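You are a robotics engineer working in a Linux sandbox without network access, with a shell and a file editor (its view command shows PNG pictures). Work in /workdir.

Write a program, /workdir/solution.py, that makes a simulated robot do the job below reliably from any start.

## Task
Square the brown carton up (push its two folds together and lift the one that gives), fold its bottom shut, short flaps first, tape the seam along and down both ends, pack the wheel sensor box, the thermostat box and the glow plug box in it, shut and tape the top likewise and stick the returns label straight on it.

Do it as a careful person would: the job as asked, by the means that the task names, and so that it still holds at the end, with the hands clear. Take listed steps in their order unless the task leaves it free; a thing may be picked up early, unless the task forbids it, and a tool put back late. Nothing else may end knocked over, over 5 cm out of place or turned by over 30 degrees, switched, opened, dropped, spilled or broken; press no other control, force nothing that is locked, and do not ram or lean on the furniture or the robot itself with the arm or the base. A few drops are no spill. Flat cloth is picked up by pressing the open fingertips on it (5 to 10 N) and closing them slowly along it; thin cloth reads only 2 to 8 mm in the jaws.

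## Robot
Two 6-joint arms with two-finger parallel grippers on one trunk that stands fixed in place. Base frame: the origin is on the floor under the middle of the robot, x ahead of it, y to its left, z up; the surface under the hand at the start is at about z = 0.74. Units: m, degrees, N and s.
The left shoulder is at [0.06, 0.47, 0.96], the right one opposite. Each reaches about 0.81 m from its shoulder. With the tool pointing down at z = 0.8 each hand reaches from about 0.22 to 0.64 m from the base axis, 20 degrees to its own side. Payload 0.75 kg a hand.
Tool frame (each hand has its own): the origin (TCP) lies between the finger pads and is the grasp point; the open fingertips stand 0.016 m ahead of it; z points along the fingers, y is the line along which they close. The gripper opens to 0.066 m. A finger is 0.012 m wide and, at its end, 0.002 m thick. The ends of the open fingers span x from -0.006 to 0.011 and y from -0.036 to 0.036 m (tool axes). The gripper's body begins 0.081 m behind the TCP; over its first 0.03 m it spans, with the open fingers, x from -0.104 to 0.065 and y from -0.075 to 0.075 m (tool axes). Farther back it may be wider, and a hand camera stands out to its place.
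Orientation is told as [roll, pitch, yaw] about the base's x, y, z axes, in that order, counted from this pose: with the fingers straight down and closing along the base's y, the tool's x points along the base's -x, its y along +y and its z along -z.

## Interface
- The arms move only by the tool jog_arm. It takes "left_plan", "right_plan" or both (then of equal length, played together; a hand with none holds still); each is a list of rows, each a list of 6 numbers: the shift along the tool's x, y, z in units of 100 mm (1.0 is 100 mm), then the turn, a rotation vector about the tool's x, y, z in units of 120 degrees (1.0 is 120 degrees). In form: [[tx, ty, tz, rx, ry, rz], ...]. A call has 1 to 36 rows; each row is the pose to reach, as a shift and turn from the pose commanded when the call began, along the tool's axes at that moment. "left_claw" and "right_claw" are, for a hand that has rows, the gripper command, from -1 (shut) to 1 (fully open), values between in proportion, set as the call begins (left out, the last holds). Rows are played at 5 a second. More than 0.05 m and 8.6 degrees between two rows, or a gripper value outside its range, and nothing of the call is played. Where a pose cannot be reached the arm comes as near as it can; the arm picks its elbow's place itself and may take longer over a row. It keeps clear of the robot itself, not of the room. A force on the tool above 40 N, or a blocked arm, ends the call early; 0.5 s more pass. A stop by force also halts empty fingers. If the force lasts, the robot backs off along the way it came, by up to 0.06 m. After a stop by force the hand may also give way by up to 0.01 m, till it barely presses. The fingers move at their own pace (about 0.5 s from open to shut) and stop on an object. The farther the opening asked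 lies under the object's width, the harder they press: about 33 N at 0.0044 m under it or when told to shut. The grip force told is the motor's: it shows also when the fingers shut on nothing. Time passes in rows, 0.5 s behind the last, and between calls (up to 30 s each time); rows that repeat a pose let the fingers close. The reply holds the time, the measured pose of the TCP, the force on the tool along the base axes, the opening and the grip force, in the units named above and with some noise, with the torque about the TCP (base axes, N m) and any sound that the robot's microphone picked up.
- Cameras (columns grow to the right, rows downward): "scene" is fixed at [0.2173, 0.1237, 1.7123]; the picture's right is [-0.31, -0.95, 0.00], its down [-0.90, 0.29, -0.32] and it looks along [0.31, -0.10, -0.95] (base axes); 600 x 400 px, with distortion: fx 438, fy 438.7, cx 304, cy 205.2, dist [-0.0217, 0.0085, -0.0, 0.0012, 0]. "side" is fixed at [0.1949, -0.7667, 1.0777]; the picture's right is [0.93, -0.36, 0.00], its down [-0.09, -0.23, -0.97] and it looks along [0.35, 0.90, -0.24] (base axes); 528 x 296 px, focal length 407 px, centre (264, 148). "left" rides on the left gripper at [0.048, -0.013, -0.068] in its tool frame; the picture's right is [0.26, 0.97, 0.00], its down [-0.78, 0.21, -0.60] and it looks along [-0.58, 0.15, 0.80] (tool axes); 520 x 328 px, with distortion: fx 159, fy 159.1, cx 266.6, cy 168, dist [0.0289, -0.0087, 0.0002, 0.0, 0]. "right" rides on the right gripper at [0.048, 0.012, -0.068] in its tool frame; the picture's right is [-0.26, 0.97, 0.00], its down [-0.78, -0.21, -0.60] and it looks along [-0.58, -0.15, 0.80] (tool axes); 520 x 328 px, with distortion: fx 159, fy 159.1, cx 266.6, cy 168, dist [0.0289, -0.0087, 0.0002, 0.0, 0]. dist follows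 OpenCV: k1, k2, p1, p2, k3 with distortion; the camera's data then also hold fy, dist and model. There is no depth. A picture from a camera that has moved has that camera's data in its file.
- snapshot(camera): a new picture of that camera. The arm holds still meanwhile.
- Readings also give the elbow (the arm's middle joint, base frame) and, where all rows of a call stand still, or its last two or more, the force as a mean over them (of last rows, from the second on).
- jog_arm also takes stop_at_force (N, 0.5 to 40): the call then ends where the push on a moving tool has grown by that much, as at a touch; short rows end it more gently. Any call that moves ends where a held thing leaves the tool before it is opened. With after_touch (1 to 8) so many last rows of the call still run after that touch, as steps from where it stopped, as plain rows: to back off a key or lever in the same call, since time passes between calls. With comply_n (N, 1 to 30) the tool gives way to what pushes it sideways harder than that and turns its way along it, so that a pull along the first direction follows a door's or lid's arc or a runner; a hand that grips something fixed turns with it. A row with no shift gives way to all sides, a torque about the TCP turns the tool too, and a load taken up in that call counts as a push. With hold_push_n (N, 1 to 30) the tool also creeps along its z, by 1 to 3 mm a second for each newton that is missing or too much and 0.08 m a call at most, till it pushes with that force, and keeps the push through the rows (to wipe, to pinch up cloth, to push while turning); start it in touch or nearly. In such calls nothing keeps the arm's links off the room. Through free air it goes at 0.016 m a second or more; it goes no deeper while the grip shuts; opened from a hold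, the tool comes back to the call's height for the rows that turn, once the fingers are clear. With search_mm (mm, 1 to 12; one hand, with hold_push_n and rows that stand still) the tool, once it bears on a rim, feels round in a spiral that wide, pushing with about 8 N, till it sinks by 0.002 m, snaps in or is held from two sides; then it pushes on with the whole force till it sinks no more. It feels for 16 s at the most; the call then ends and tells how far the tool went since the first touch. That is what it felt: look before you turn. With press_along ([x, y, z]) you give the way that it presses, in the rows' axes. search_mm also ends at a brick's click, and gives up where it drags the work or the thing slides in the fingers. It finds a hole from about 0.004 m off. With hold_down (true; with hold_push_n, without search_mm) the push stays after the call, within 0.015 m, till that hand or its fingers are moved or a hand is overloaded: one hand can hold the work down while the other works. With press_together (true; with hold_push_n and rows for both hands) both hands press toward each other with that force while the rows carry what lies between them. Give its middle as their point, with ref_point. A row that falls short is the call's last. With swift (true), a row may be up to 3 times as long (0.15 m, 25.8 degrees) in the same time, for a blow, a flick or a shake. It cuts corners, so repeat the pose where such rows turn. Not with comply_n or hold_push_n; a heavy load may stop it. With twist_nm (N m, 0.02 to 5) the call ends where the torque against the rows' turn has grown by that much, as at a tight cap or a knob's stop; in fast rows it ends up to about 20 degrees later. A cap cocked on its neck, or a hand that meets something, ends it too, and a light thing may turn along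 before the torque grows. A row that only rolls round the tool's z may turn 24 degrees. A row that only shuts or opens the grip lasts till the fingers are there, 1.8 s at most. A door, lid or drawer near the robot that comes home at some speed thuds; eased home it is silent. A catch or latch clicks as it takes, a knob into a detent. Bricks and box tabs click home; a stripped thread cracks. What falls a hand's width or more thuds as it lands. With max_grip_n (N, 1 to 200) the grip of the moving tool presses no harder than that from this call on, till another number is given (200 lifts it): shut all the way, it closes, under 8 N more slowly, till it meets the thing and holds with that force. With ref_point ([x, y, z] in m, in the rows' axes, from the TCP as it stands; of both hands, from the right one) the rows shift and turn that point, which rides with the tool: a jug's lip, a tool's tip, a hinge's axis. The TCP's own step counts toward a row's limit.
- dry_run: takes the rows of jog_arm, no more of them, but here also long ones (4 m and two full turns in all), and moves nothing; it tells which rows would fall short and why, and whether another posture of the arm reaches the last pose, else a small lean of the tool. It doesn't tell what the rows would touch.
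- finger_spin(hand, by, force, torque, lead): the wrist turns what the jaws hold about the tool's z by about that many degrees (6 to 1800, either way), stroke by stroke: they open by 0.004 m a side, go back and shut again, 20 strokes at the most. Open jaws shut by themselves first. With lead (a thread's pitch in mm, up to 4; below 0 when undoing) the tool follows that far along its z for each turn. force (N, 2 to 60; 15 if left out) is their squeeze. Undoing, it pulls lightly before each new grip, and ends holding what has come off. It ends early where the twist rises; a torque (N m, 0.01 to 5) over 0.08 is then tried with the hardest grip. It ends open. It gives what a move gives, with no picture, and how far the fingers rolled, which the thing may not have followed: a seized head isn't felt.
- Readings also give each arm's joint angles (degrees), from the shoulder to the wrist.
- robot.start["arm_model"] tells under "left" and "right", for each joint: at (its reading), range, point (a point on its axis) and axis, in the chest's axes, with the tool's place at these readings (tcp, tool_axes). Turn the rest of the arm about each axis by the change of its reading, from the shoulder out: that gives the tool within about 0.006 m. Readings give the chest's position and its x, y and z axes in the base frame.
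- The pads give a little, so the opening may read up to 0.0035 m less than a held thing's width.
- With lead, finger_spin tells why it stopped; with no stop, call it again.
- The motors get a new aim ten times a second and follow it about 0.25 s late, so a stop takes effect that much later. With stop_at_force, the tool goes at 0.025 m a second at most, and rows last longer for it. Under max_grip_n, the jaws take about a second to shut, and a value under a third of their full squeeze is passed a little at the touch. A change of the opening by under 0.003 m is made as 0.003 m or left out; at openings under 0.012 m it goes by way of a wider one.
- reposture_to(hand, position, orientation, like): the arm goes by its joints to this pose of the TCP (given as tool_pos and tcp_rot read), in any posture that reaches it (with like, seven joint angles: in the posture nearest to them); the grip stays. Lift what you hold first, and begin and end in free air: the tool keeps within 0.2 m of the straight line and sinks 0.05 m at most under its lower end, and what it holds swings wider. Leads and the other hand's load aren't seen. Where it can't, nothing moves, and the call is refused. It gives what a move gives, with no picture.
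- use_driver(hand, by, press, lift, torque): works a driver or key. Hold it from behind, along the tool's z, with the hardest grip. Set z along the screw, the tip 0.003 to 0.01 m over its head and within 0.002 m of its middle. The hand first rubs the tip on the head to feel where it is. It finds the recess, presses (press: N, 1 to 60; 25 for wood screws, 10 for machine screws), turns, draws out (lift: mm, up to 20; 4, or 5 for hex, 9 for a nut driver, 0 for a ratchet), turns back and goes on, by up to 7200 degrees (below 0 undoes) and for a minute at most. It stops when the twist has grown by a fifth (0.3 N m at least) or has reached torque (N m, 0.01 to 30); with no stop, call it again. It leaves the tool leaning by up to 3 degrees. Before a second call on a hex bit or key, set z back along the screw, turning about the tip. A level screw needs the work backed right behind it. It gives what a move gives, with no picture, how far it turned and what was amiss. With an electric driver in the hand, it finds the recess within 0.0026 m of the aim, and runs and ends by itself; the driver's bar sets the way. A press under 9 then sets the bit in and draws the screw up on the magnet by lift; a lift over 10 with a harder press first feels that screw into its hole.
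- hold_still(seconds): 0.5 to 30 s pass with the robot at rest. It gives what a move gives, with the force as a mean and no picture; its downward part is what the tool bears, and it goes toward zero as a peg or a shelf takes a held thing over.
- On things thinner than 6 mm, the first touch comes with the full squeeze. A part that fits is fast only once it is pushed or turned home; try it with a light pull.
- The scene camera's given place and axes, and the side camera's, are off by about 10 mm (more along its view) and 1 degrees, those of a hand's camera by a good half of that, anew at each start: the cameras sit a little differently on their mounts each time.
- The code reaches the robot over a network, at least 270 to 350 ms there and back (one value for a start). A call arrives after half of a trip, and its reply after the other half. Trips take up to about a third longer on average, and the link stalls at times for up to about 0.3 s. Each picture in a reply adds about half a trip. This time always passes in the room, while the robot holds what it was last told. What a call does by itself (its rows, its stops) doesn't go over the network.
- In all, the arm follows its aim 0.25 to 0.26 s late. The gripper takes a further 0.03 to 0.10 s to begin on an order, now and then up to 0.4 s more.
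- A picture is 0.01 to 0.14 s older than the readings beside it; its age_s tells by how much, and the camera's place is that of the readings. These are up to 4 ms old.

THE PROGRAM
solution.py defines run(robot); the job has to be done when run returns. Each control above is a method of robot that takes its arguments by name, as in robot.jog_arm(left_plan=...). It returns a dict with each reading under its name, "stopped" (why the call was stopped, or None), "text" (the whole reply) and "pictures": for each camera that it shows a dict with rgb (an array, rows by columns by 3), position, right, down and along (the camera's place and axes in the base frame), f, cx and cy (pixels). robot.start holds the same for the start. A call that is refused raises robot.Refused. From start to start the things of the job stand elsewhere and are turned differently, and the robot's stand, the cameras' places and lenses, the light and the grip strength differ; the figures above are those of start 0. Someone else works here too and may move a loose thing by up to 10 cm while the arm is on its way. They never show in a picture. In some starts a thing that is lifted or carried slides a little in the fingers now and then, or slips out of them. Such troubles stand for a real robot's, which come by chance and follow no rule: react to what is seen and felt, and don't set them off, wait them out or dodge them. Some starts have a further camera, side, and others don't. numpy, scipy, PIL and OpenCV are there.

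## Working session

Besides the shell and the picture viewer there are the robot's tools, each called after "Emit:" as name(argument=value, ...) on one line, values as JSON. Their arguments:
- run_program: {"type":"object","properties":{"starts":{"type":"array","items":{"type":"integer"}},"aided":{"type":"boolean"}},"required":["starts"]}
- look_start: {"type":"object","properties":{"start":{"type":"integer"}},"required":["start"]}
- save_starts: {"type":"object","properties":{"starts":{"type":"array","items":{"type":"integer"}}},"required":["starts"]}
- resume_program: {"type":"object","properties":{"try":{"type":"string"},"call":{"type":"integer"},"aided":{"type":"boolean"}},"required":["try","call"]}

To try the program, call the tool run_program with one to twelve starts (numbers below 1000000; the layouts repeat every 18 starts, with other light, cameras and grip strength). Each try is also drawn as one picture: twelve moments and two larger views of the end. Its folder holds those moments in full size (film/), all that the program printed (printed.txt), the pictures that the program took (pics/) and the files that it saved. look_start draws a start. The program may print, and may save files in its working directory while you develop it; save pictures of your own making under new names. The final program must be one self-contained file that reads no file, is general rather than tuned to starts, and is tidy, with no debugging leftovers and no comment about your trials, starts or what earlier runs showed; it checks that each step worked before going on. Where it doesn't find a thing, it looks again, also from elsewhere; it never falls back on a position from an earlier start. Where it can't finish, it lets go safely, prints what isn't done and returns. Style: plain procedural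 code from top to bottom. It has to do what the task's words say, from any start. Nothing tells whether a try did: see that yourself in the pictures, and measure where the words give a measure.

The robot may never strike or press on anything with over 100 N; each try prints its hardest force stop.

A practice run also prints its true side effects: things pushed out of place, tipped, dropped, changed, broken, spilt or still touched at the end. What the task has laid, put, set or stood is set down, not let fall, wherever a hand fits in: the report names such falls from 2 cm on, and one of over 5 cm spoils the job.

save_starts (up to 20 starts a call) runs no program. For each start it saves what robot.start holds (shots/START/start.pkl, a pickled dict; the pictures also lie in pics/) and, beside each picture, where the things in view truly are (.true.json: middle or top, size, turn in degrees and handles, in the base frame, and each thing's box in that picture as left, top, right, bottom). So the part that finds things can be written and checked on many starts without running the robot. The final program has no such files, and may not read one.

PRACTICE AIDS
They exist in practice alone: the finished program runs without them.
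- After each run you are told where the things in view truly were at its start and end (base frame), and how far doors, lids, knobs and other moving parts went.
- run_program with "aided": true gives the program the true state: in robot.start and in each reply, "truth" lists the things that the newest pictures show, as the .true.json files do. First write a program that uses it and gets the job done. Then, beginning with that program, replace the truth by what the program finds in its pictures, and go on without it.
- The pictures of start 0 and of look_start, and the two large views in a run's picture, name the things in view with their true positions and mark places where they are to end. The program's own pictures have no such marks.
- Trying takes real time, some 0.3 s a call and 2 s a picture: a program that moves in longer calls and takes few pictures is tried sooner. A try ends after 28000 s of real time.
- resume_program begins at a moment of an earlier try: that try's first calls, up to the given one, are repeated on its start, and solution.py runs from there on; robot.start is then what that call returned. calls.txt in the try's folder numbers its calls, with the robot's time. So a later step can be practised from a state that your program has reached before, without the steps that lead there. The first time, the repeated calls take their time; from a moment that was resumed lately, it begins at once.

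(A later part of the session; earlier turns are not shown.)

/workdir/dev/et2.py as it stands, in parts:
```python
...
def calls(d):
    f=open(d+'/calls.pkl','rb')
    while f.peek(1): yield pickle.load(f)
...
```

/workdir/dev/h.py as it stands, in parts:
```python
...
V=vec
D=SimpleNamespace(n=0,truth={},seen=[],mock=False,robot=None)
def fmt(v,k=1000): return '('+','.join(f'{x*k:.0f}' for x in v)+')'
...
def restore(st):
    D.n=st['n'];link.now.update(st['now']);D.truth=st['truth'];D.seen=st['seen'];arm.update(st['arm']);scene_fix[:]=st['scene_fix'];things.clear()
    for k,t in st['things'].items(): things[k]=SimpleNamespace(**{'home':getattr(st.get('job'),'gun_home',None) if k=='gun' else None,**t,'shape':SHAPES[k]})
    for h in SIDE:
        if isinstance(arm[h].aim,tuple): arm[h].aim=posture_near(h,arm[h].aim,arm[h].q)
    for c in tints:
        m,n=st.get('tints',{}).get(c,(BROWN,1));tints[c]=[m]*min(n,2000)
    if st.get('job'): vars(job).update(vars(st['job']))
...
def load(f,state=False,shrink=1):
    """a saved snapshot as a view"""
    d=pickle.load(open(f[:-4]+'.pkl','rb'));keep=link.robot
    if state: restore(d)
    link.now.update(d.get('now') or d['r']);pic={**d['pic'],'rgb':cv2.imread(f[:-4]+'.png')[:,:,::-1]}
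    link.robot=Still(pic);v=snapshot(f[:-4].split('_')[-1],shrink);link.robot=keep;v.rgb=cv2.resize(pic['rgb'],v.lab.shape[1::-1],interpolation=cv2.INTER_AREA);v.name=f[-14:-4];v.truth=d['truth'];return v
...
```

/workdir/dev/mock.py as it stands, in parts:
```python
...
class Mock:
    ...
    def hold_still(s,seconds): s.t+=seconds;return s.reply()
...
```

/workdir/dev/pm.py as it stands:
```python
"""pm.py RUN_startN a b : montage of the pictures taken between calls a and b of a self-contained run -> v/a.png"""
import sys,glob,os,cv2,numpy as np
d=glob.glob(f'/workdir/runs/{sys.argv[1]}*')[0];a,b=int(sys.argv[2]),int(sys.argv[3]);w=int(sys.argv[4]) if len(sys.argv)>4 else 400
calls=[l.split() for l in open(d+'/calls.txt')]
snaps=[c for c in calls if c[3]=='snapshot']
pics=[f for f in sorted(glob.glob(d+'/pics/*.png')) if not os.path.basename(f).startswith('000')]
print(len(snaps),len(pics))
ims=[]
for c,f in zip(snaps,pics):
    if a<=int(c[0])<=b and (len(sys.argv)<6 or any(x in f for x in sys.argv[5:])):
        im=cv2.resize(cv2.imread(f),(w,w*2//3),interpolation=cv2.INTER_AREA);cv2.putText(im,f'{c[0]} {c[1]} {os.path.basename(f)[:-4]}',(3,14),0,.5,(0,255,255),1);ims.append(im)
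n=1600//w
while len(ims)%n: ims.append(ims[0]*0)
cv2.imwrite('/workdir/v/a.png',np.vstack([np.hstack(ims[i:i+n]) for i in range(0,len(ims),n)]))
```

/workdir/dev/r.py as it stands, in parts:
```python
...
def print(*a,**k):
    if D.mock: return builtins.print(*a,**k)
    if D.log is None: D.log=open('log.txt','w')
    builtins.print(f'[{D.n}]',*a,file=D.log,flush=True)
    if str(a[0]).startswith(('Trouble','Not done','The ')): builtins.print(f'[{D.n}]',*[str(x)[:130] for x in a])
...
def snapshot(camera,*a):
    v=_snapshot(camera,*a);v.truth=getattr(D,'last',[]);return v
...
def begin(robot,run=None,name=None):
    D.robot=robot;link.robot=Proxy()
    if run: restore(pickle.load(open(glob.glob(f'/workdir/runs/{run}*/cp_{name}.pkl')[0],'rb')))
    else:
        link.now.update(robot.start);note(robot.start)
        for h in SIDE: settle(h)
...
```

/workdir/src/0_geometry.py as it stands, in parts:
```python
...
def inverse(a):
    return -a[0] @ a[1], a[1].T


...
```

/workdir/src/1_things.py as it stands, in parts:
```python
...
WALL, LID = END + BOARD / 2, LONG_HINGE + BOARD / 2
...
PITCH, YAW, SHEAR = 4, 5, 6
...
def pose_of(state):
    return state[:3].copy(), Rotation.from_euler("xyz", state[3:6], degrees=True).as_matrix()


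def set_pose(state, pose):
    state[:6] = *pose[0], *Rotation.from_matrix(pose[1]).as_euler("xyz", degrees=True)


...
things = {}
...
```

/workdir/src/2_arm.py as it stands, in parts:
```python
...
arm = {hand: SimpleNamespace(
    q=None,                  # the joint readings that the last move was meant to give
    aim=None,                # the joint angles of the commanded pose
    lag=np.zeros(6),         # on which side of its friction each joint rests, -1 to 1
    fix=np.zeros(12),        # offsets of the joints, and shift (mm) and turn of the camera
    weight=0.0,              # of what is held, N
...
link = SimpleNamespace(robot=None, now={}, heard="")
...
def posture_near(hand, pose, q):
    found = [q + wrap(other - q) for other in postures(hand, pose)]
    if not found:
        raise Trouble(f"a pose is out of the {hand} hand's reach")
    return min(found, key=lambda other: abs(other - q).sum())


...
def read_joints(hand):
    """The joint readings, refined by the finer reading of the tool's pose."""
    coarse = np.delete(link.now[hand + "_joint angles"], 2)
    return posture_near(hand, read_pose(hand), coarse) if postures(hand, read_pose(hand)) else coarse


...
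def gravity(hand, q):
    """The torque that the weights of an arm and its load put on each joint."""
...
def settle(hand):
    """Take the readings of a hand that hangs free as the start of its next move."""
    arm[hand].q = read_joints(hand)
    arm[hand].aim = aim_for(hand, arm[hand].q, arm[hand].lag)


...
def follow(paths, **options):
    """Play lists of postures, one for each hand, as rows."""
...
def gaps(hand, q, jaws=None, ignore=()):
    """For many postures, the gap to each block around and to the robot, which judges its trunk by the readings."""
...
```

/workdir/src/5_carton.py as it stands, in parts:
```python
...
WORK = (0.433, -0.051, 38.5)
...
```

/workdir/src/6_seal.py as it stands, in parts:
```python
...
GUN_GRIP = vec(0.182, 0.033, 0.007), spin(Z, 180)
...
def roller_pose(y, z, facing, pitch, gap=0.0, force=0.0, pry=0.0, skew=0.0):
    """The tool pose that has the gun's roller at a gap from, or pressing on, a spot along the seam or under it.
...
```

View /workdir/runs/127_start400/film.png

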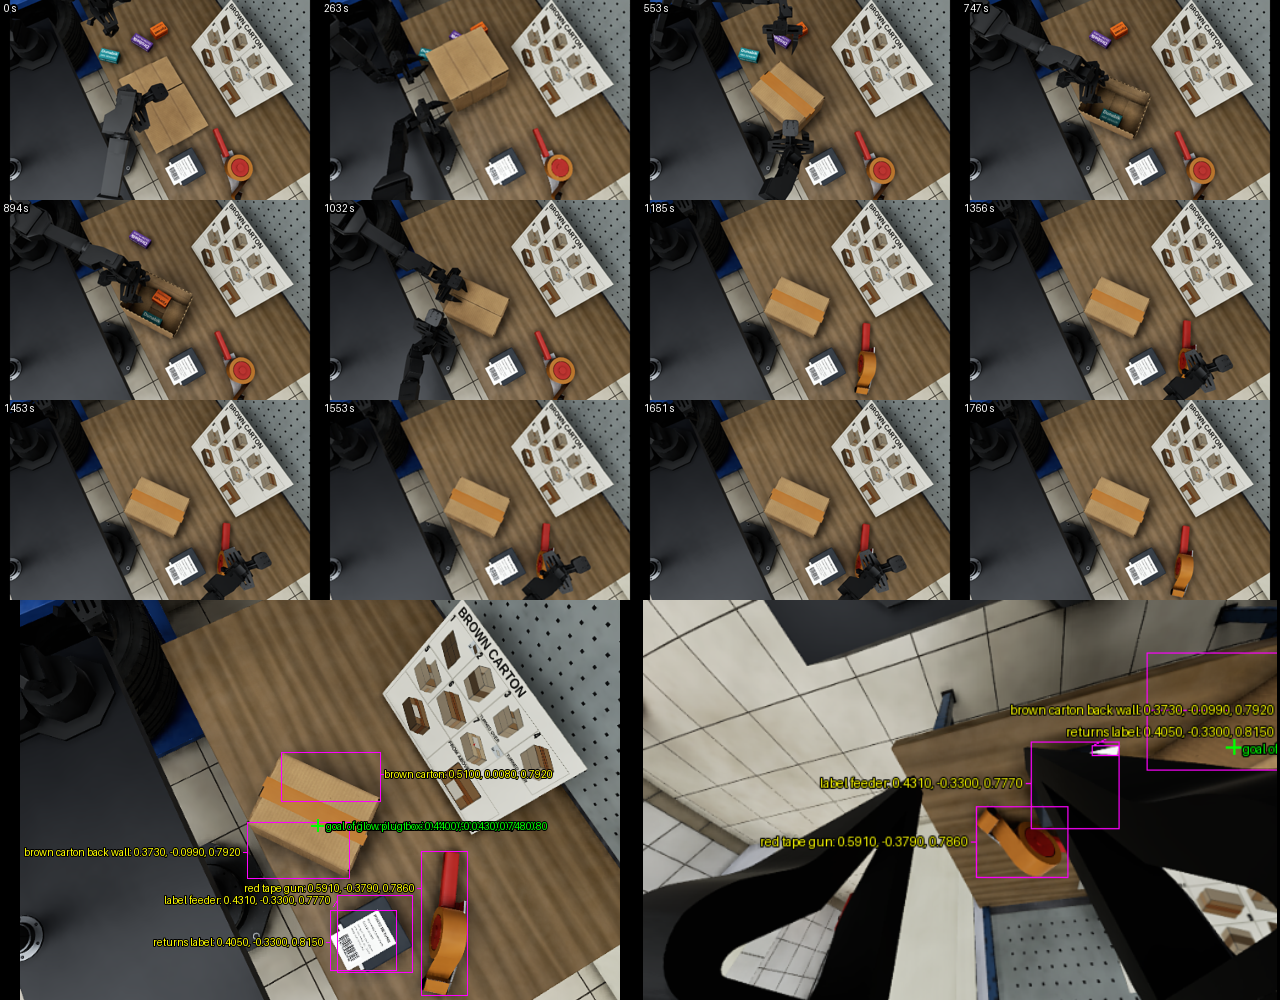

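```bash
cd /workdir; awk '$1>=425 && $1<=470' runs/127_start400/calls.txt | awk '{printf "%s:%s:%s ", $1,$2,substr($4,1,4)}'; echo; echo; awk '$1>=380 && $1<=450' runs/127_start401/calls.txt | awk '{printf "%s:%s:%s ", $1,$2,substr($4,1,4)}'
```

```text
425:1166.5:jog_ 426:1168.5:jog_ 427:1169.9:repo 428:1173.4:jog_ 429:1173.7:snap 430:1184.9:snap 431:1200.5:jog_ 432:1202.5:jog_ 433:1202.9:snap 434:1217.9:jog_ 435:1218.2:snap 436:1232.0:jog_ 437:1233.9:jog_ 438:1236.1:jog_ 439:1236.4:snap 440:1248.7:jog_ 441:1249.0:snap 442:1265.2:jog_ 443:1268.1:hold 444:1268.4:snap 445:1278.0:snap 446:1291.6:jog_ 447:1291.9:snap 448:1306.0:jog_ 449:1306.4:snap 450:1319.4:jog_ 451:1321.5:jog_ 452:1321.8:snap 453:1333.6:jog_ 454:1333.9:snap 455:1350.1:jog_ 456:1351.8:jog_ 457:1355.7:jog_ 458:1356.1:snap 459:1356.6:snap 460:1362.8:hold 461:1366.7:jog_ 462:1367.0:snap 463:1375.5:snap 464:1387.7:jog_ 465:1389.5:jog_ 466:1389.9:snap 467:1403.8:jog_ 468:1404.2:snap 469:1417.6:jog_ 470:1419.6:jog_ 

380:1040.1:snap 381:1040.6:snap 382:1044.0:jog_ 383:1047.6:jog_ 384:1048.9:repo 385:1053.2:jog_ 386:1053.5:snap 387:1054.0:snap 388:1058.3:jog_ 389:1061.3:jog_ 390:1064.5:jog_ 391:1065.9:repo 392:1067.6:jog_ 393:1069.7:jog_ 394:1073.3:jog_ 395:1073.7:snap 396:1074.3:snap 397:1076.1:snap 398:1076.6:snap 399:1077.1:snap 400:1082.1:jog_ 401:1085.9:jog_ 402:1089.4:jog_ 403:1089.7:snap 404:1090.2:snap 405:1090.7:snap 406:1099.0:jog_ 407:1100.3:jog_ 408:1104.1:jog_ 409:1106.4:jog_ 410:1112.7:jog_ 411:1115.1:jog_ 412:1115.4:snap 413:1116.0:snap 414:1122.6:jog_ 415:1128.3:jog_ 416:1131.1:hold 417:1133.3:jog_ 418:1135.6:jog_ 419:1142.8:jog_ 420:1145.7:hold 421:1152.4:jog_ 422:1157.4:jog_ 423:1160.3:hold 424:1166.1:jog_ 425:1169.0:hold 426:1174.6:jog_ 427:1177.4:hold 428:1183.5:jog_ 429:1186.3:hold 430:1192.0:jog_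 431:1194.8:hold 432:1200.3:jog_ 433:1203.1:hold 434:1208.8:jog_ 435:1211.7:hold 436:1217.7:jog_ 437:1220.5:hold 438:1226.3:jog_ 439:1229.2:hold 440:1237.3:jog_ 441:1238.3:jog_ 442:1247.0:jog_ 443:1255.1:jog_ 444:1257.2:jog_ 445:1259.4:jog_ 446:1261.0:jog_ 447:1262.6:repo 448:1265.0:jog_ 449:1266.6:jog_ 450:1268.3:jog_ 
```

View /workdir/runs/127_start401/film.png

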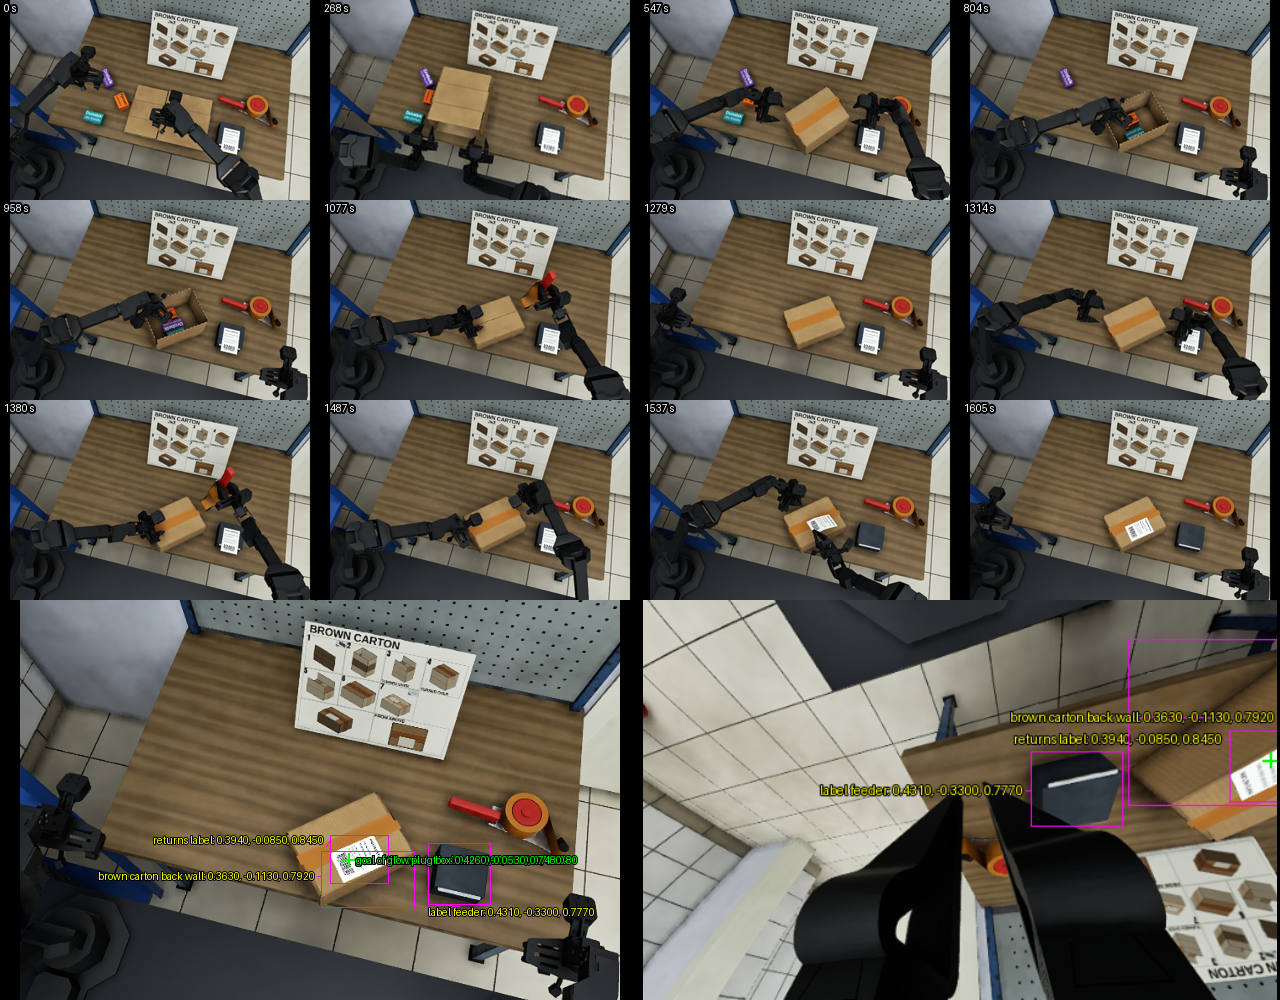

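```bash
cd /workdir; cat dev/h.py | head -60; awk '$1>=385 && $1<=425' runs/127_start400/calls.txt | awk '{printf "%s:%s:%s ", $1,$2,substr($4,1,4)}'; python3 dev/pm.py 127_start400 380 430 400 right
```

```text
"""dev harness: executes src/*.py in this namespace, adds truth helpers"""
import glob,pickle,os,sys,copy,traceback,time
for _f in sorted(glob.glob('/workdir/src/*.py')): exec(compile(open(_f).read(),_f,'exec'))
np.set_printoptions(precision=4,suppress=True,linewidth=200)
V=vec
D=SimpleNamespace(n=0,truth={},seen=[],mock=False,robot=None)
def fmt(v,k=1000): return '('+','.join(f'{x*k:.0f}' for x in v)+')'
def dump():
    return dict(tints={c:(np.median(t,0),len(t)) for c,t in tints.items()},n=D.n,truth=D.truth,seen=D.seen,now={k:v for k,v in link.now.items() if k not in('pictures','truth')},arm=arm,scene_fix=scene_fix,
        things={k:{**vars(t),'shape':None} for k,t in things.items()},job=globals().get('job'))
def restore(st):
    D.n=st['n'];link.now.update(st['now']);D.truth=st['truth'];D.seen=st['seen'];arm.update(st['arm']);scene_fix[:]=st['scene_fix'];things.clear()
    for k,t in st['things'].items(): things[k]=SimpleNamespace(**{'home':getattr(st.get('job'),'gun_home',None) if k=='gun' else None,**t,'shape':SHAPES[k]})
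    for h in SIDE:
        if isinstance(arm[h].aim,tuple): arm[h].aim=posture_near(h,arm[h].aim,arm[h].q)
    for c in tints:
        m,n=st.get('tints',{}).get(c,(BROWN,1));tints[c]=[m]*min(n,2000)
    if st.get('job'): vars(job).update(vars(st['job']))
class Still:
    def __init__(s,pic): s.pic=pic
    def snapshot(s,camera): return dict(pictures={camera:s.pic},text='')
def load(f,state=False,shrink=1):
    """a saved snapshot as a view"""
    d=pickle.load(open(f[:-4]+'.pkl','rb'));keep=link.robot
    if state: restore(d)
    link.now.update(d.get('now') or d['r']);pic={**d['pic'],'rgb':cv2.imread(f[:-4]+'.png')[:,:,::-1]}
    link.robot=Still(pic);v=snapshot(f[:-4].split('_')[-1],shrink);link.robot=keep;v.rgb=cv2.resize(pic['rgb'],v.lab.shape[1::-1],interpolation=cv2.INTER_AREA);v.name=f[-14:-4];v.truth=d['truth'];return v
def draw(v,names=None,sc=1,crop=None):
    im=cv2.resize((v.rgb[:,:,::-1]+(1-v.free[...,None])*V(40,0,0)).clip(0,255).astype(np.uint8),None,fx=sc,fy=sc,interpolation=cv2.INTER_CUBIC);P=[]
    for n in names or things:
        m=match(v,n,2)
        for p,b in zip((m.pixels+.5)*sc-.5,m.belief): P.append(p);cv2.circle(im,(int(p[0]*8),int(p[1]*8)),6,(0,255,0) if b>.5 else (255,0,255),-1,cv2.LINE_AA,3)
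    if crop:
        c=(np.min(P,0)+np.max(P,0))/2 if P else V(*im.shape[1::-1])/2;im=cv2.getRectSubPix(im,crop,tuple(c.round()+.5))
    cv2.putText(im,v.name,(3,12),0,.4,(0,255,255),1);return im
def sheet(ims,cols=3,out='/workdir/v/a.png'):
    h=max(i.shape[0] for i in ims);w=max(i.shape[1] for i in ims);M=np.zeros((-(-len(ims)//cols)*h,cols*w,3),np.uint8)
    for k,i in enumerate(ims): M[k//cols*h:k//cols*h+i.shape[0],k%cols*w:k%cols*w+i.shape[1]]=i
    cv2.imwrite(out,M)
def why(hand,poses,all=False):
    q=None;L=[]
    for i,p in enumerate(poses):
        ps=postures(hand,p)
        if not ps: L.append((-1,i,'out of reach',fmt(p[0]),round(norm(p[0]-p[1]@LINKS[5]-shoulder(hand)),3)));continue
        q=ps[0] if q is None else posture_near(hand,p,q)
        N=gapnames();g=gaps(hand,q[None])[0]+[n.startswith(('carton','bench','other')) for n in N]
        L.append((min(g.min(),min((q-LOW).min()-4,(HIGH-q).min()-4,q[2]-22,abs(q[4])-5)/100),i,fmt(p[0]),fmt(q,1),N[g.argmin()],round(g.min(),3)))
    for l in L if all else [min(L)]: print('  ',*l[1:])
def gapnames(): return [n+str(i) for n in [*FIXTURES,*[n for n in things if not things[n].holder]] for i,b in enumerate(blocks(n))]+['trunk','base','other']
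def true_state(truth,like):
    """carton state from a truth list (nan where unseen)"""
    T={t['name']:t for t in truth};s=np.full(15,np.nan)
    W=[n for n in T if n.endswith(' wall')];F=[n for n in T if 'flap' in n and('front' in n or 'back' in n)]
    for i,(e,f) in enumerate(product(('bottom','top'),('left','right','back','front'))): s[7+i]=T.get(f'brown carton {f} {e} flap',{}).get('now',np.nan)
    if W: s[6]=a=T[W[0]]['now'] if 'back' not in W[0] else 180-T[W[0]]['now']
    if W and F:
        u=-unit(V(*T[W[0]]['axis']));n=F[0];d=unit(V(*T[n]['axis']))*(1 if ('front' in n)==('bottom' in n) else -1)
        e=unit(np.cross(u,d));d=np.cross(e,u);C=[V(*T[n]['centre'])+k*(e*(.0018+.085*sin(a))-d*.085*cos(a)) for n,k in(('brown carton',1),('brown carton back wall',-1)) if n in T]
        C+=[V(*T[n]['centre'])-k*(d*(.12+.0018*sin(a))+e*.0018*cos(a)) for n,k in(('brown carton left wall',1),('brown carton right wall',-1)) if n in T]
        s[:3]=np.mean(C,0);s[5]=heading(d)-90;s[3]=np.degrees(np.arcsin(d[2]));l=u@spin(Z,s[5]);s[4]=np.degrees(np.arctan2(l[0],l[2]))
385:1046.9:snap 386:1047.4:snap 387:1051.7:jog_ 388:1054.9:jog_ 389:1058.2:jog_ 390:1059.6:repo 391:1061.3:jog_ 392:1063.3:jog_ 393:1067.0:jog_ 394:1067.3:snap 395:1067.9:snap 396:1069.8:snap 397:1070.5:snap 398:1071.0:snap 399:1076.1:jog_ 400:1079.7:jog_ 401:1083.0:jog_ 402:1083.3:snap 403:1083.8:snap 404:1084.4:snap 405:1092.5:jog_ 406:1093.8:jog_ 407:1097.7:jog_ 408:1100.0:jog_ 409:1106.3:jog_ 410:1108.7:jog_ 411:1109.1:snap 412:1109.6:snap 413:1116.1:jog_ 414:1120.8:jog_ 415:1124.9:jog_ 416:1128.7:jog_ 417:1132.3:jog_ 418:1134.0:jog_ 419:1142.1:jog_ 420:1149.5:jog_ 421:1151.0:jog_ 422:1155.6:jog_ 423:1158.5:jog_ 424:1161.4:hold 425:1166.5:jog_ 200 200
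```

View /workdir/v/a.png

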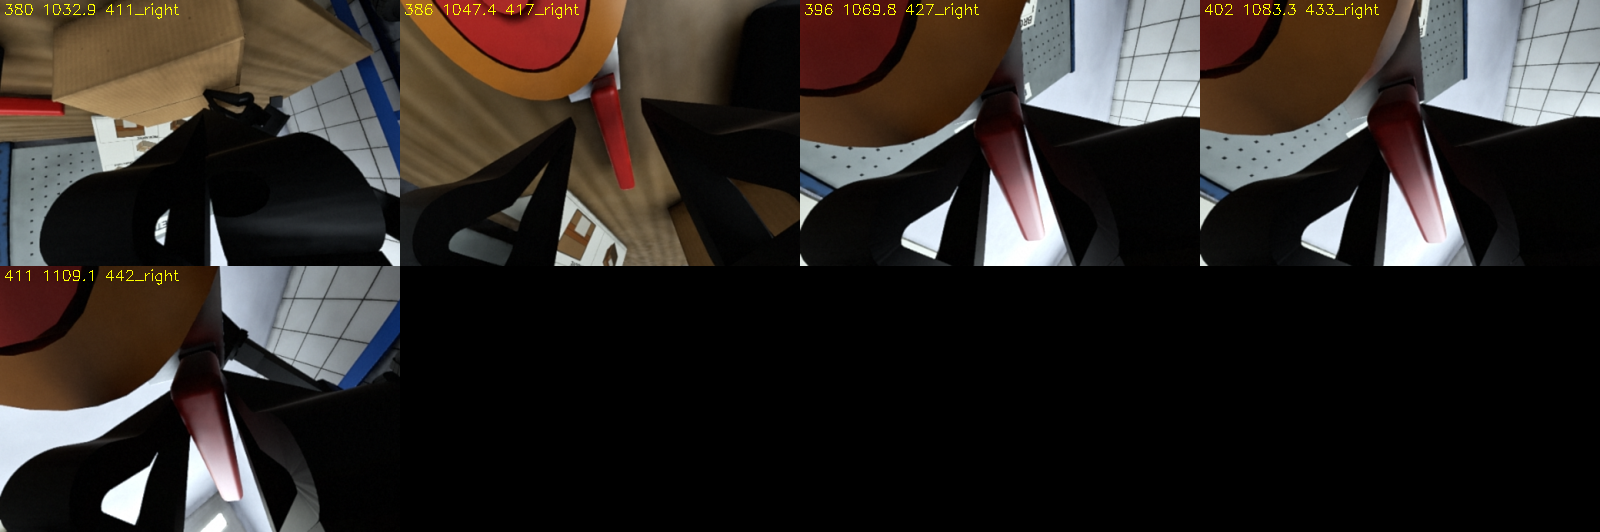

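```bash
cd /workdir; cat > solution.py <<'E'
exec(open('/workdir/dev/r.py').read())
def show(t):
    r=link.now;q=read_joints('right')
    builtins.print(t,fmt(q,1),fmt(r['right_tool_pos']),fmt(r['right_contact_force'],1),fmt(r['right_moment'],10),f"o={r['right_opening']*1000:.1f} tq={gravity('right',q)[1]:.2f}")
def run(robot):
    begin(robot)
    a=arm['right'];a.weight=5
    p,R=inverse(GUN_GRIP);a.held=np.array([np.r_[p+R@V(.1025,.06,0),.04]])
    a.lag=V(1,1,-1,1,-1,-1);settle('right');show('start')
    def go_by(t,d):
        try: follow({'right':np.linspace(a.q,a.q+V(*d),4)[1:]})
        except Trouble as e: builtins.print('   ',str(e)[:70])
        show(t)
    go_by('lift',(0,-2,0,0,0,0))
    for k in range(3):
        go_by('wrist',(0,0,0,-18,-8,12))
        go_by('lift',(0,-2,0,0,0,0))
E
```

```text
(no output)
```

Emit:
resume_program(try="127_start401", call=414, aided=true)

```text
start 401: the program ran to its end; ended at 1140 s after 7 calls; force stops 0; side effects: returns carton front top is still touched; returns gun is still touched; picture: runs/128_start401/film.png
truly, at the start (base frame, m): brown carton middle [0.48, 0.065, 0.742], turned -90.0 degrees; wheel sensor box middle [0.377, 0.348, 0.758], turned -92.0 degrees; brown carton inside top [0.435, 0.065, 0.828], turned -90.0 degrees; thermostat box middle [0.494, 0.237, 0.76], turned -141.0 degrees; glow plug box middle [0.607, 0.357, 0.754], turned -140.0 degrees; returns label middle [0.405, -0.33, 0.815], turned -90.0 degrees; brown carton back bottom flap middle [0.386, -0.105, 0.752], turned to 0.0 degrees (shut 90.0, open 0.0); brown carton front bottom flap middle [0.386, 0.065, 0.742], turned to 0.0 degrees (shut 90.0, open 0.0); brown carton right bottom flap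 middle [0.39, -0.14, 0.745], turned to -0.0 degrees (shut 90.0, open 0.0); brown carton left bottom flap middle [0.39, 0.1, 0.749], turned to 0.0 degrees (shut 90.0, open 0.0); brown carton back wall middle [0.48, -0.105, 0.752], turned to 178.0 degrees (shut 90.0, open 0.0); brown carton left wall middle [0.48, 0.1, 0.749], turned to 2.0 degrees (shut 90.0, open 0.0); brown carton back top flap middle [0.574, -0.105, 0.752], turned to 0.0 degrees (shut 90.0, open 0.0); brown carton right top flap middle [0.57, -0.14, 0.745], turned to -0.0 degrees (shut 90.0, open 0.0); brown carton front top flap middle [0.574, 0.065, 0.742], turned to 0.0 degrees (shut 90.0, open 0.0); brown carton left top flap middle [0.57, 0.1, 0.749], turned to 0.0 degrees (shut 90.0, open 0.0)
truly, at the end (base frame, m): brown carton middle [0.506, 0.003, 0.792], turned -56.0 degrees; wheel sensor box middle [0.389, -0.079, 0.765], turned 125.0 degrees; brown carton inside top [0.434, -0.046, 0.748], turned -56.0 degrees; thermostat box middle [0.476, -0.014, 0.765], turned 125.0 degrees; glow plug box middle [0.433, -0.049, 0.761], turned 123.0 degrees; returns label middle [0.405, -0.33, 0.815], turned -90.0 degrees; brown carton front top flap middle [0.47, -0.021, 0.843], turned to 90.2 degrees (shut 90.0, open 0.0); red tape gun middle [0.23, 0.139, 1.108], turned -20.0 degrees; brown carton left top flap middle [0.393, 0.017, 0.839], turned to 90.0 degrees (shut 90.0, open 0.0); brown carton left wall middle [0.367, 0.052, 0.792], turned to 87.8 degrees (shut 90.0, open 0.0); brown carton front bottom flap middle [0.47, -0.021, 0.742], turned to 90.0 degrees (shut 90.0, open 0.0); brown carton back top flap middle [0.402, -0.076, 0.843], turned to 90.2 degrees (shut 90.0, open 0.0);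 brown carton left bottom flap middle [0.393, 0.017, 0.745], turned to 89.7 degrees (shut 90.0, open 0.0); brown carton right top flap middle [0.479, -0.114, 0.839], turned to 90.0 degrees (shut 90.0, open 0.0); brown carton back bottom flap middle [0.402, -0.076, 0.742], turned to 90.0 degrees (shut 90.0, open 0.0); brown carton back wall middle [0.366, -0.1, 0.792], turned to 92.2 degrees (shut 90.0, open 0.0)
truly, parts that move: brown carton back bottom flap turns from 90 (shut) to 0 (open) degrees: 0 at the start, 0 to 90.3 on the way, 90 at the end; brown carton front bottom flap turns from 90 (shut) to 0 (open) degrees: 0 at the start, 0 to 90.3 on the way, 90 at the end; brown carton right bottom flap turns from 90 (shut) to 0 (open) degrees: -0 at the start, -1 to 146.1 on the way, 89.7 at the end; brown carton left bottom flap turns from 90 (shut) to 0 (open) degrees: 0 at the start, -1.1 to 153.2 on the way, 89.7 at the end; brown carton back wall turns from 90 (shut) to 0 (open) degrees: 178 at the start, 45 to 178 on the way, 92.2 at the end; brown carton left wall turns from 90 (shut) to 0 (open) degrees: 2 at the start, 2 to 135 on the way, 87.8 at the end; brown carton back top flap turns from 90 (shut) to 0 (open) degrees: 0 at the start, -3.5 to 90.3 on the way, 90.2 at the end; brown carton right top flap turns from 90 (shut) to 0 (open) degrees: -0 at the start, -1.1 to 146.7 on the way, 90 at the end
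start (86,58,52,76,-56,-129) (266,205,963) (-2,-15,-2) (3,1,1) o=21.8 tq=-13.57
lift (86,58,51,76,-56,-130) (265,207,967) (1,9,-12) (3,3,2) o=21.8 tq=-13.60
wrist (86,58,51,58,-63,-117) (255,205,1028) (1,26,-13) (2,3,1) o=21.8 tq=-13.60
    stopped in row 6 (right hand): the arm was blocked; the commanded pose
lift (86,58,51,57,-63,-116) (255,205,1031) (0,3,-3) (2,1,-0) o=21.8 tq=-13.61
wrist (86,58,52,39,-71,-104) (224,199,1083) (0,7,-2) (1,3,0) o=21.8 tq=-13.57
lift (86,58,51,39,-71,-104) (222,198,1096) (1,8,-11) (2,2,1) o=21.8 tq=-13.56
wrist (86,57,51,21,-79,-92) (173,187,1139) (1,22,-12) (0,4,0) o=21.8 tq=-13.52
    stopped in row 6 (right hand): the arm was blocked; the commanded pose
lift (86,57,51,21,-79,-92) (174,187,1137) (1,5,-2) (3,1,-0) o=21.8 tq=-13.51
```

```bash
cd /workdir; cat > /tmp/tq2.py <<'E'
exec(open('/workdir/dev/h.py').read())
for d in sorted(glob.glob('/workdir/runs/126_*')+glob.glob('/workdir/runs/118_*')):
    f=open(d+'/calls.pkl','rb');C=[]
    while f.peek(1): C.append(pickle.load(f))
    i=max(k for k,c in enumerate(C) if 'end_tape' in c[2] and 'end_tape' not in C[k-1][2])
    sn=max(s for s in glob.glob(d+'/s*_right.pkl') if int(s.split('/s')[-1][:3])<C[i][0])
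    restore(pickle.load(open(sn,'rb')));out=[]
    for c in C[i-1:i+8]:
        if 'tape' in c[2]: link.now.update(c[4]);out.append(f"{-gravity('right',read_joints('right'))[1]:.1f}")
    s=things['carton'].state
    print(d[-12:],fmt(s[:2]),f'{s[YAW]:.0f}',fmt(inverse(pose_of(things['gun'].state))[0]),fmt(things['gun'].state[3:6],1),*out)
s[:2]=WORK[:2];set_pose(things['gun'].state,inverse(GUN_GRIP))
for yaw in (34,38.5,43):
  s[YAW]=yaw
  for pitch in (30,35,40):
    print(yaw,pitch,end=': ')
    for skew in (0,5,10,15):
        q=posture_near('right',roller_pose(WALL,-.019,90,pitch,.006,skew=skew),arm['right'].q);print(f"{-gravity('right',q)[1]:.2f}/{gaps('right',q[None],None,('carton','left')).min()*1000:.0f}",end=' ')
    print()
E
python3 /tmp/tq2.py
```

```text
118_start285 (434,-51) 40 (188,33,8) (0,4,180) 12.7 12.7 12.6 12.4 12.1 11.8 10.9 9.5 9.5
118_start286 (434,-50) 37 (185,34,8) (0,3,180) 12.9 13.0 12.8 12.6 12.4 12.1 11.2 9.6 9.6
118_start287 (426,-55) 37 (186,34,7) (-0,2,180) 12.7 12.7 12.6 12.4 12.1 11.9 10.7 9.4 9.4
118_start288 (437,-39) 37 (184,34,8) (-0,0,180) 13.0 13.1 13.0 12.8 12.5 12.3 12.0 11.3 9.9
118_start289 (432,-45) 38 (185,34,8) (-0,1,180) 12.9 12.9 12.8 12.6 12.4 12.1 11.8 11.0 9.8
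118_start290 (435,-44) 36 (187,34,8) (0,2,180) 13.2 13.2 13.1 12.9 12.6 12.3 11.1 9.7 9.7
118_start291 (430,-48) 36 (185,34,9) (-0,4,180) 13.2 13.2 13.1 12.9 12.7 12.4 11.2 9.7 9.7
118_start292 (444,-43) 35 (183,34,9) (0,1,180) 13.3 13.3 13.2 13.0 12.7 12.4 11.3 9.9 9.9
118_start293 (441,-43) 35 (183,34,10) (0,4,180) 13.4 13.4 13.3 13.1 12.8 12.5 11.7 9.9 9.9
118_start294 (439,-43) 37 (192,34,8) (0,2,180) 13.2 13.3 13.1 12.9 12.6 12.3 11.4 9.9 9.9
118_start295 (433,-55) 39 (188,33,2) (-0,4,-180) 12.6 12.6 12.5 12.3 12.0 11.7 10.5 9.3 9.3
118_start296 (430,-51) 38 (184,34,9) (-0,-0,180) 12.6 12.7 12.6 12.4 12.2 11.9 10.8 9.7 9.7
126_start303 (433,-53) 39 (185,33,9) (-0,2,180) 12.7 12.3 12.3 12.2 11.9 11.6 11.4 10.8 9.5
126_start308 (437,-46) 38 (193,34,9) (0,1,180) 12.9 12.7 12.5 12.4 12.1 11.8 11.3 9.7 9.7
126_start311 (431,-46) 39 (193,34,10) (0,1,180) 13.0 12.7 12.6 12.5 12.1 11.9 11.3 9.6 9.6
126_start312 (423,-53) 38 (181,34,8) (-0,1,180) 12.6 12.3 12.3 12.1 11.8 11.6 11.3 10.6 9.3
126_start313 (431,-48) 39 (183,34,9) (-0,2,180) 12.7 12.4 12.3 12.2 11.9 11.7 11.4 10.7 9.5
126_start314 (430,-48) 38 (180,34,8) (0,1,180) 12.8 12.5 12.4 12.3 12.0 11.8 11.6 10.9 9.6
126_start315 (435,-48) 38 (187,34,9) (-0,4,180) 13.0 12.7 12.6 12.5 12.2 11.9 11.4 9.7 9.7
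126_start316 (444,-38) 35 (186,35,10) (-0,1,179) 13.5 13.2 13.1 13.0 12.7 12.4 12.2 12.5 10.3
126_start317 (428,-58) 37 (185,34,7) (-0,0,180) 12.6 12.4 12.3 12.2 11.9 11.6 11.4 10.7 9.4
126_start318 (446,-46) 36 (184,34,9) (-0,1,180) 13.2 12.9 12.8 12.7 12.4 12.2 11.9 11.7 9.9
126_start319 (441,-44) 36 (185,33,7) (-0,2,180) 13.2 12.9 12.8 12.7 12.4 12.2 11.9 11.6 9.8
126_start320 (437,-47) 37 (189,34,7) (0,4,180) 13.0 12.8 12.7 12.5 12.2 12.0 11.4 9.6 9.6
34 30: 13.26/50 12.91/50 12.57/50 12.23/50 
34 35: 13.07/64 12.74/63 12.41/63 12.09/63 
34 40: 12.88/70 12.56/70 12.25/70 11.95/70 
38.5 30: 12.78/50 12.44/50 12.10/50 11.77/50 
38.5 35: 12.60/63 12.28/63 11.95/63 11.64/63 
38.5 40: 12.42/70 12.11/70 11.80/70 11.51/70 
43 30: 12.30/50 11.96/50 11.62/50 11.30/50 
43 35: 12.13/63 11.80/63 11.49/63 11.18/63 
43 40: 11.96/70 11.65/70 11.35/70 11.07/70 
```

```bash
cd /workdir; for s in 126_start316 126_start318 126_start319 126_start320 118_start292 118_start293 126_start313; do echo -n "$s: "; awk '/== cp 8 /{f=1} f' runs/$s/log.txt | grep -E "look carton|== cp" | sed -E 's/.*== cp ([0-9t]+).*/[\1]/; s/.*look carton [a-z]+ [0-9.]+ \(([-0-9]+),([-0-9]+),[0-9]+\) [-0-9]+ [0-9]+ ([-0-9]+).*/\1,\2,\3/' | uniq | tr '\n' ' '; echo; done; grep -c . runs/127_start403/calls.txt; python3 dev/pm.py 127_start403 340 470 266 scene
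```

```text
126_start316: [8] 435,-46,36 436,-47,37 441,-44,36 445,-42,34 444,-40,34 [9] [10] 444,-40,34 443,-39,34 444,-38,35 [11] 444,-38,35 444,-37,35 444,-38,35 447,-40,36 [12] 447,-40,36 447,-39,36 446,-39,36 449,-43,36 [13] 
126_start318: [8] 433,-50,38 441,-49,36 447,-45,34 [t363] 447,-46,34 447,-45,34 447,-46,34 444,-46,35 [9] [10] 444,-46,34 445,-46,34 446,-44,35 [11] 446,-45,36 446,-46,36 454,-50,39 [12] 453,-49,38 454,-49,38 454,-49,39 458,-56,39 [13] 
126_start319: [8] 430,-56,38 431,-56,38 438,-51,36 443,-47,35 443,-48,35 441,-44,35 [9] [10] 441,-44,36 441,-45,35 442,-45,36 [11] 442,-44,36 441,-44,36 443,-46,36 [12] 443,-46,36 443,-47,37 445,-47,36 445,-48,36 [13] 
126_start320: [8] 431,-53,39 432,-53,38 432,-51,38 437,-47,36 437,-48,36 436,-47,37 [9] [10] 436,-47,37 437,-47,37 438,-47,37 [11] 437,-47,38 437,-46,37 437,-47,37 440,-48,37 [12] 439,-48,38 440,-48,37 440,-48,38 440,-50,38 [13] 
118_start292: [8] 434,-50,39 433,-50,38 441,-47,36 446,-43,34 445,-42,34 442,-44,34 [9] [10] 443,-44,34 442,-43,35 445,-44,35 [11] 444,-44,35 445,-42,36 444,-43,35 446,-45,36 [12] 446,-45,36 447,-44,35 446,-44,36 449,-47,36 [13] 
118_start293: [8] 435,-50,37 436,-51,38 438,-50,37 445,-45,36 445,-49,35 443,-43,36 [9] [10] 442,-43,35 441,-44,36 442,-43,35 [11] 442,-42,36 441,-43,36 443,-45,35 [12] 443,-45,36 444,-45,35 443,-45,36 445,-49,36 [13] 
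126_start313: [8] 429,-53,39 429,-53,38 431,-50,38 431,-50,39 429,-48,39 [9] [10] 429,-48,39 430,-48,38 431,-48,39 [11] 431,-49,39 431,-48,39 433,-51,39 [12] 434,-51,39 433,-50,39 434,-51,39 437,-59,40 [13] 
498
178 178
```

View /workdir/v/a.png

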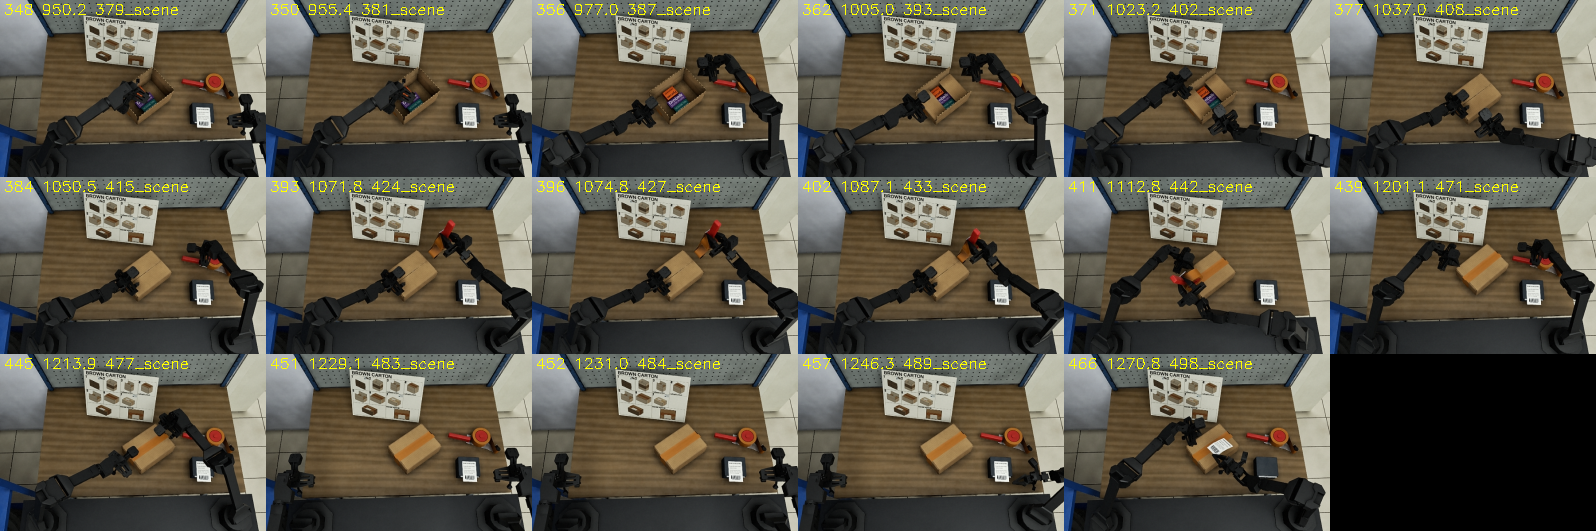

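```bash
cd /workdir; cat > solution.py <<'E'
exec(open('/workdir/dev/r.py').read())
def run(robot):
    begin(robot);r=link.now
    builtins.print(fmt(read_joints('right'),1),fmt(r['right_tool_pos']),fmt(r['right_contact_force'],1),fmt(r['right_moment'],10),r['right_opening'],r['right_finger_force'],[l for l in r['text'].split('\n') if l.startswith(('heard','stopped'))])
    link.robot.hold_still(seconds=2)
    for c in ('scene','right'): link.robot.snapshot(camera=c)
    builtins.print(D.truth.get('red tape gun'))
E
```

```text
(no output)
```

Emit:
resume_program(try="127_start400", call=423, aided=true)

```text
start 400: the program ran to its end; ended at 1163 s after 3 calls; force stops 0; side effects: none; picture: runs/129_start400/film.png
truly, at the start (base frame, m): brown carton middle [0.48, 0.065, 0.742], turned -90.0 degrees; wheel sensor box middle [0.359, 0.312, 0.758], turned -43.0 degrees; brown carton inside top [0.435, 0.065, 0.828], turned -90.0 degrees; thermostat box middle [0.645, 0.322, 0.76], turned -175.0 degrees; glow plug box middle [0.538, 0.305, 0.754], turned 118.0 degrees; returns label middle [0.405, -0.33, 0.815], turned -90.0 degrees; brown carton back bottom flap middle [0.386, -0.105, 0.752], turned to 0.0 degrees (shut 90.0, open 0.0); brown carton back wall middle [0.48, -0.105, 0.752], turned to 178.0 degrees (shut 90.0, open 0.0); brown carton front bottom flap middle [0.386, 0.065, 0.742], turned to 0.0 degrees (shut 90.0, open 0.0); brown carton left bottom flap middle [0.39, 0.1, 0.749], turned to 0.0 degrees (shut 90.0, open 0.0); brown carton left wall middle [0.48, 0.1, 0.749], turned to 2.0 degrees (shut 90.0, open 0.0); brown carton back top flap middle [0.574, -0.105, 0.752], turned to 0.0 degrees (shut 90.0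, open 0.0); label feeder middle [0.431, -0.33, 0.777], turned -90.0 degrees; brown carton right top flap middle [0.57, -0.14, 0.745], turned to -0.0 degrees (shut 90.0, open 0.0); brown carton left top flap middle [0.57, 0.1, 0.749], turned to 0.0 degrees (shut 90.0, open 0.0); brown carton front top flap middle [0.574, 0.065, 0.742], turned to 0.0 degrees (shut 90.0, open 0.0)
truly, at the end (base frame, m): brown carton middle [0.51, 0.008, 0.792], turned -54.0 degrees; wheel sensor box middle [0.397, -0.077, 0.765], turned -53.0 degrees; brown carton inside top [0.44, -0.043, 0.748], turned -54.0 degrees; thermostat box middle [0.48, -0.01, 0.765], turned 127.0 degrees; glow plug box middle [0.439, -0.045, 0.761], turned 125.0 degrees; returns label middle [0.405, -0.33, 0.815], turned -90.0 degrees; brown carton front top flap middle [0.475, -0.017, 0.843], turned to 90.2 degrees (shut 90.0, open 0.0); brown carton left top flap middle [0.397, 0.019, 0.839], turned to 90.0 degrees (shut 90.0, open 0.0); red tape gun middle [0.605, -0.374, 0.786], turned -127.0 degrees; brown carton left wall middle [0.37, 0.053, 0.792], turned to 87.8 degrees (shut 90.0, open 0.0); brown carton back top flap middle [0.408, -0.073, 0.843], turned to 90.2 degrees (shut 90.0, open 0.0); brown carton left bottom flap middle [0.397, 0.019, 0.745], turned to 89.7 degrees (shut 90.0, open 0.0); brown carton front bottom flap middle [0.475, -0.017, 0.742], turned to 90.0 degrees (shut 90.0, open 0.0); brown carton right top flap middle [0.487, -0.11, 0.839], turned to 90.0 degrees (shut 90.0, open 0.0); label feeder middle [0.431, -0.33, 0.777], turned -90.0 degrees; brown carton back bottom flap middle [0.408, -0.073, 0.742], turned to 90.0 degrees (shut 90.0, open 0.0)
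truly, parts that move: brown carton back bottom flap turns from 90 (shut) to 0 (open) degrees: 0 at the start, -1.1 to 90.3 on the way, 90 at the end; brown carton back wall turns from 90 (shut) to 0 (open) degrees: 178 at the start, 45 to 178 on the way, 92.2 at the end; brown carton front bottom flap turns from 90 (shut) to 0 (open) degrees: 0 at the start, -1 to 90.3 on the way, 90 at the end; brown carton left bottom flap turns from 90 (shut) to 0 (open) degrees: 0 at the start, -0.8 to 152.4 on the way, 89.7 at the end; brown carton left wall turns from 90 (shut) to 0 (open) degrees: 2 at the start, 2 to 135 on the way, 87.8 at the end; brown carton back top flap turns from 90 (shut) to 0 (open) degrees: 0 at the start, -2.9 to 90.3 on the way, 90.2 at the end; brown carton right top flap turns from 90 (shut) to 0 (open) degrees: -0 at the start, -1.4 to 146.7 on the way, 90 at the end; brown carton left top flap turns from 90 (shut) to 0 (open) degrees: 0 at the start, -1.6 to 144.4 on the way, 90 at the end
(10,18,130,-0,-43,-40) (556,-386,923) (-0,-0,1) (0,2,-0) 0.0 17.4 ['stopped in row 7 (right hand): the held thing left the tool; the commanded pose is now the measured one']
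{'name': 'red tape gun', 'centre': [0.605, -0.374, 0.786], 'size': [0.307, 0.125, 0.058], 'yaw': -127.0, 'tilt': 90, 'foot_top_z': [0.706, 0.865], 'handles': [[0.66, -0.301, 0.758]]}
```

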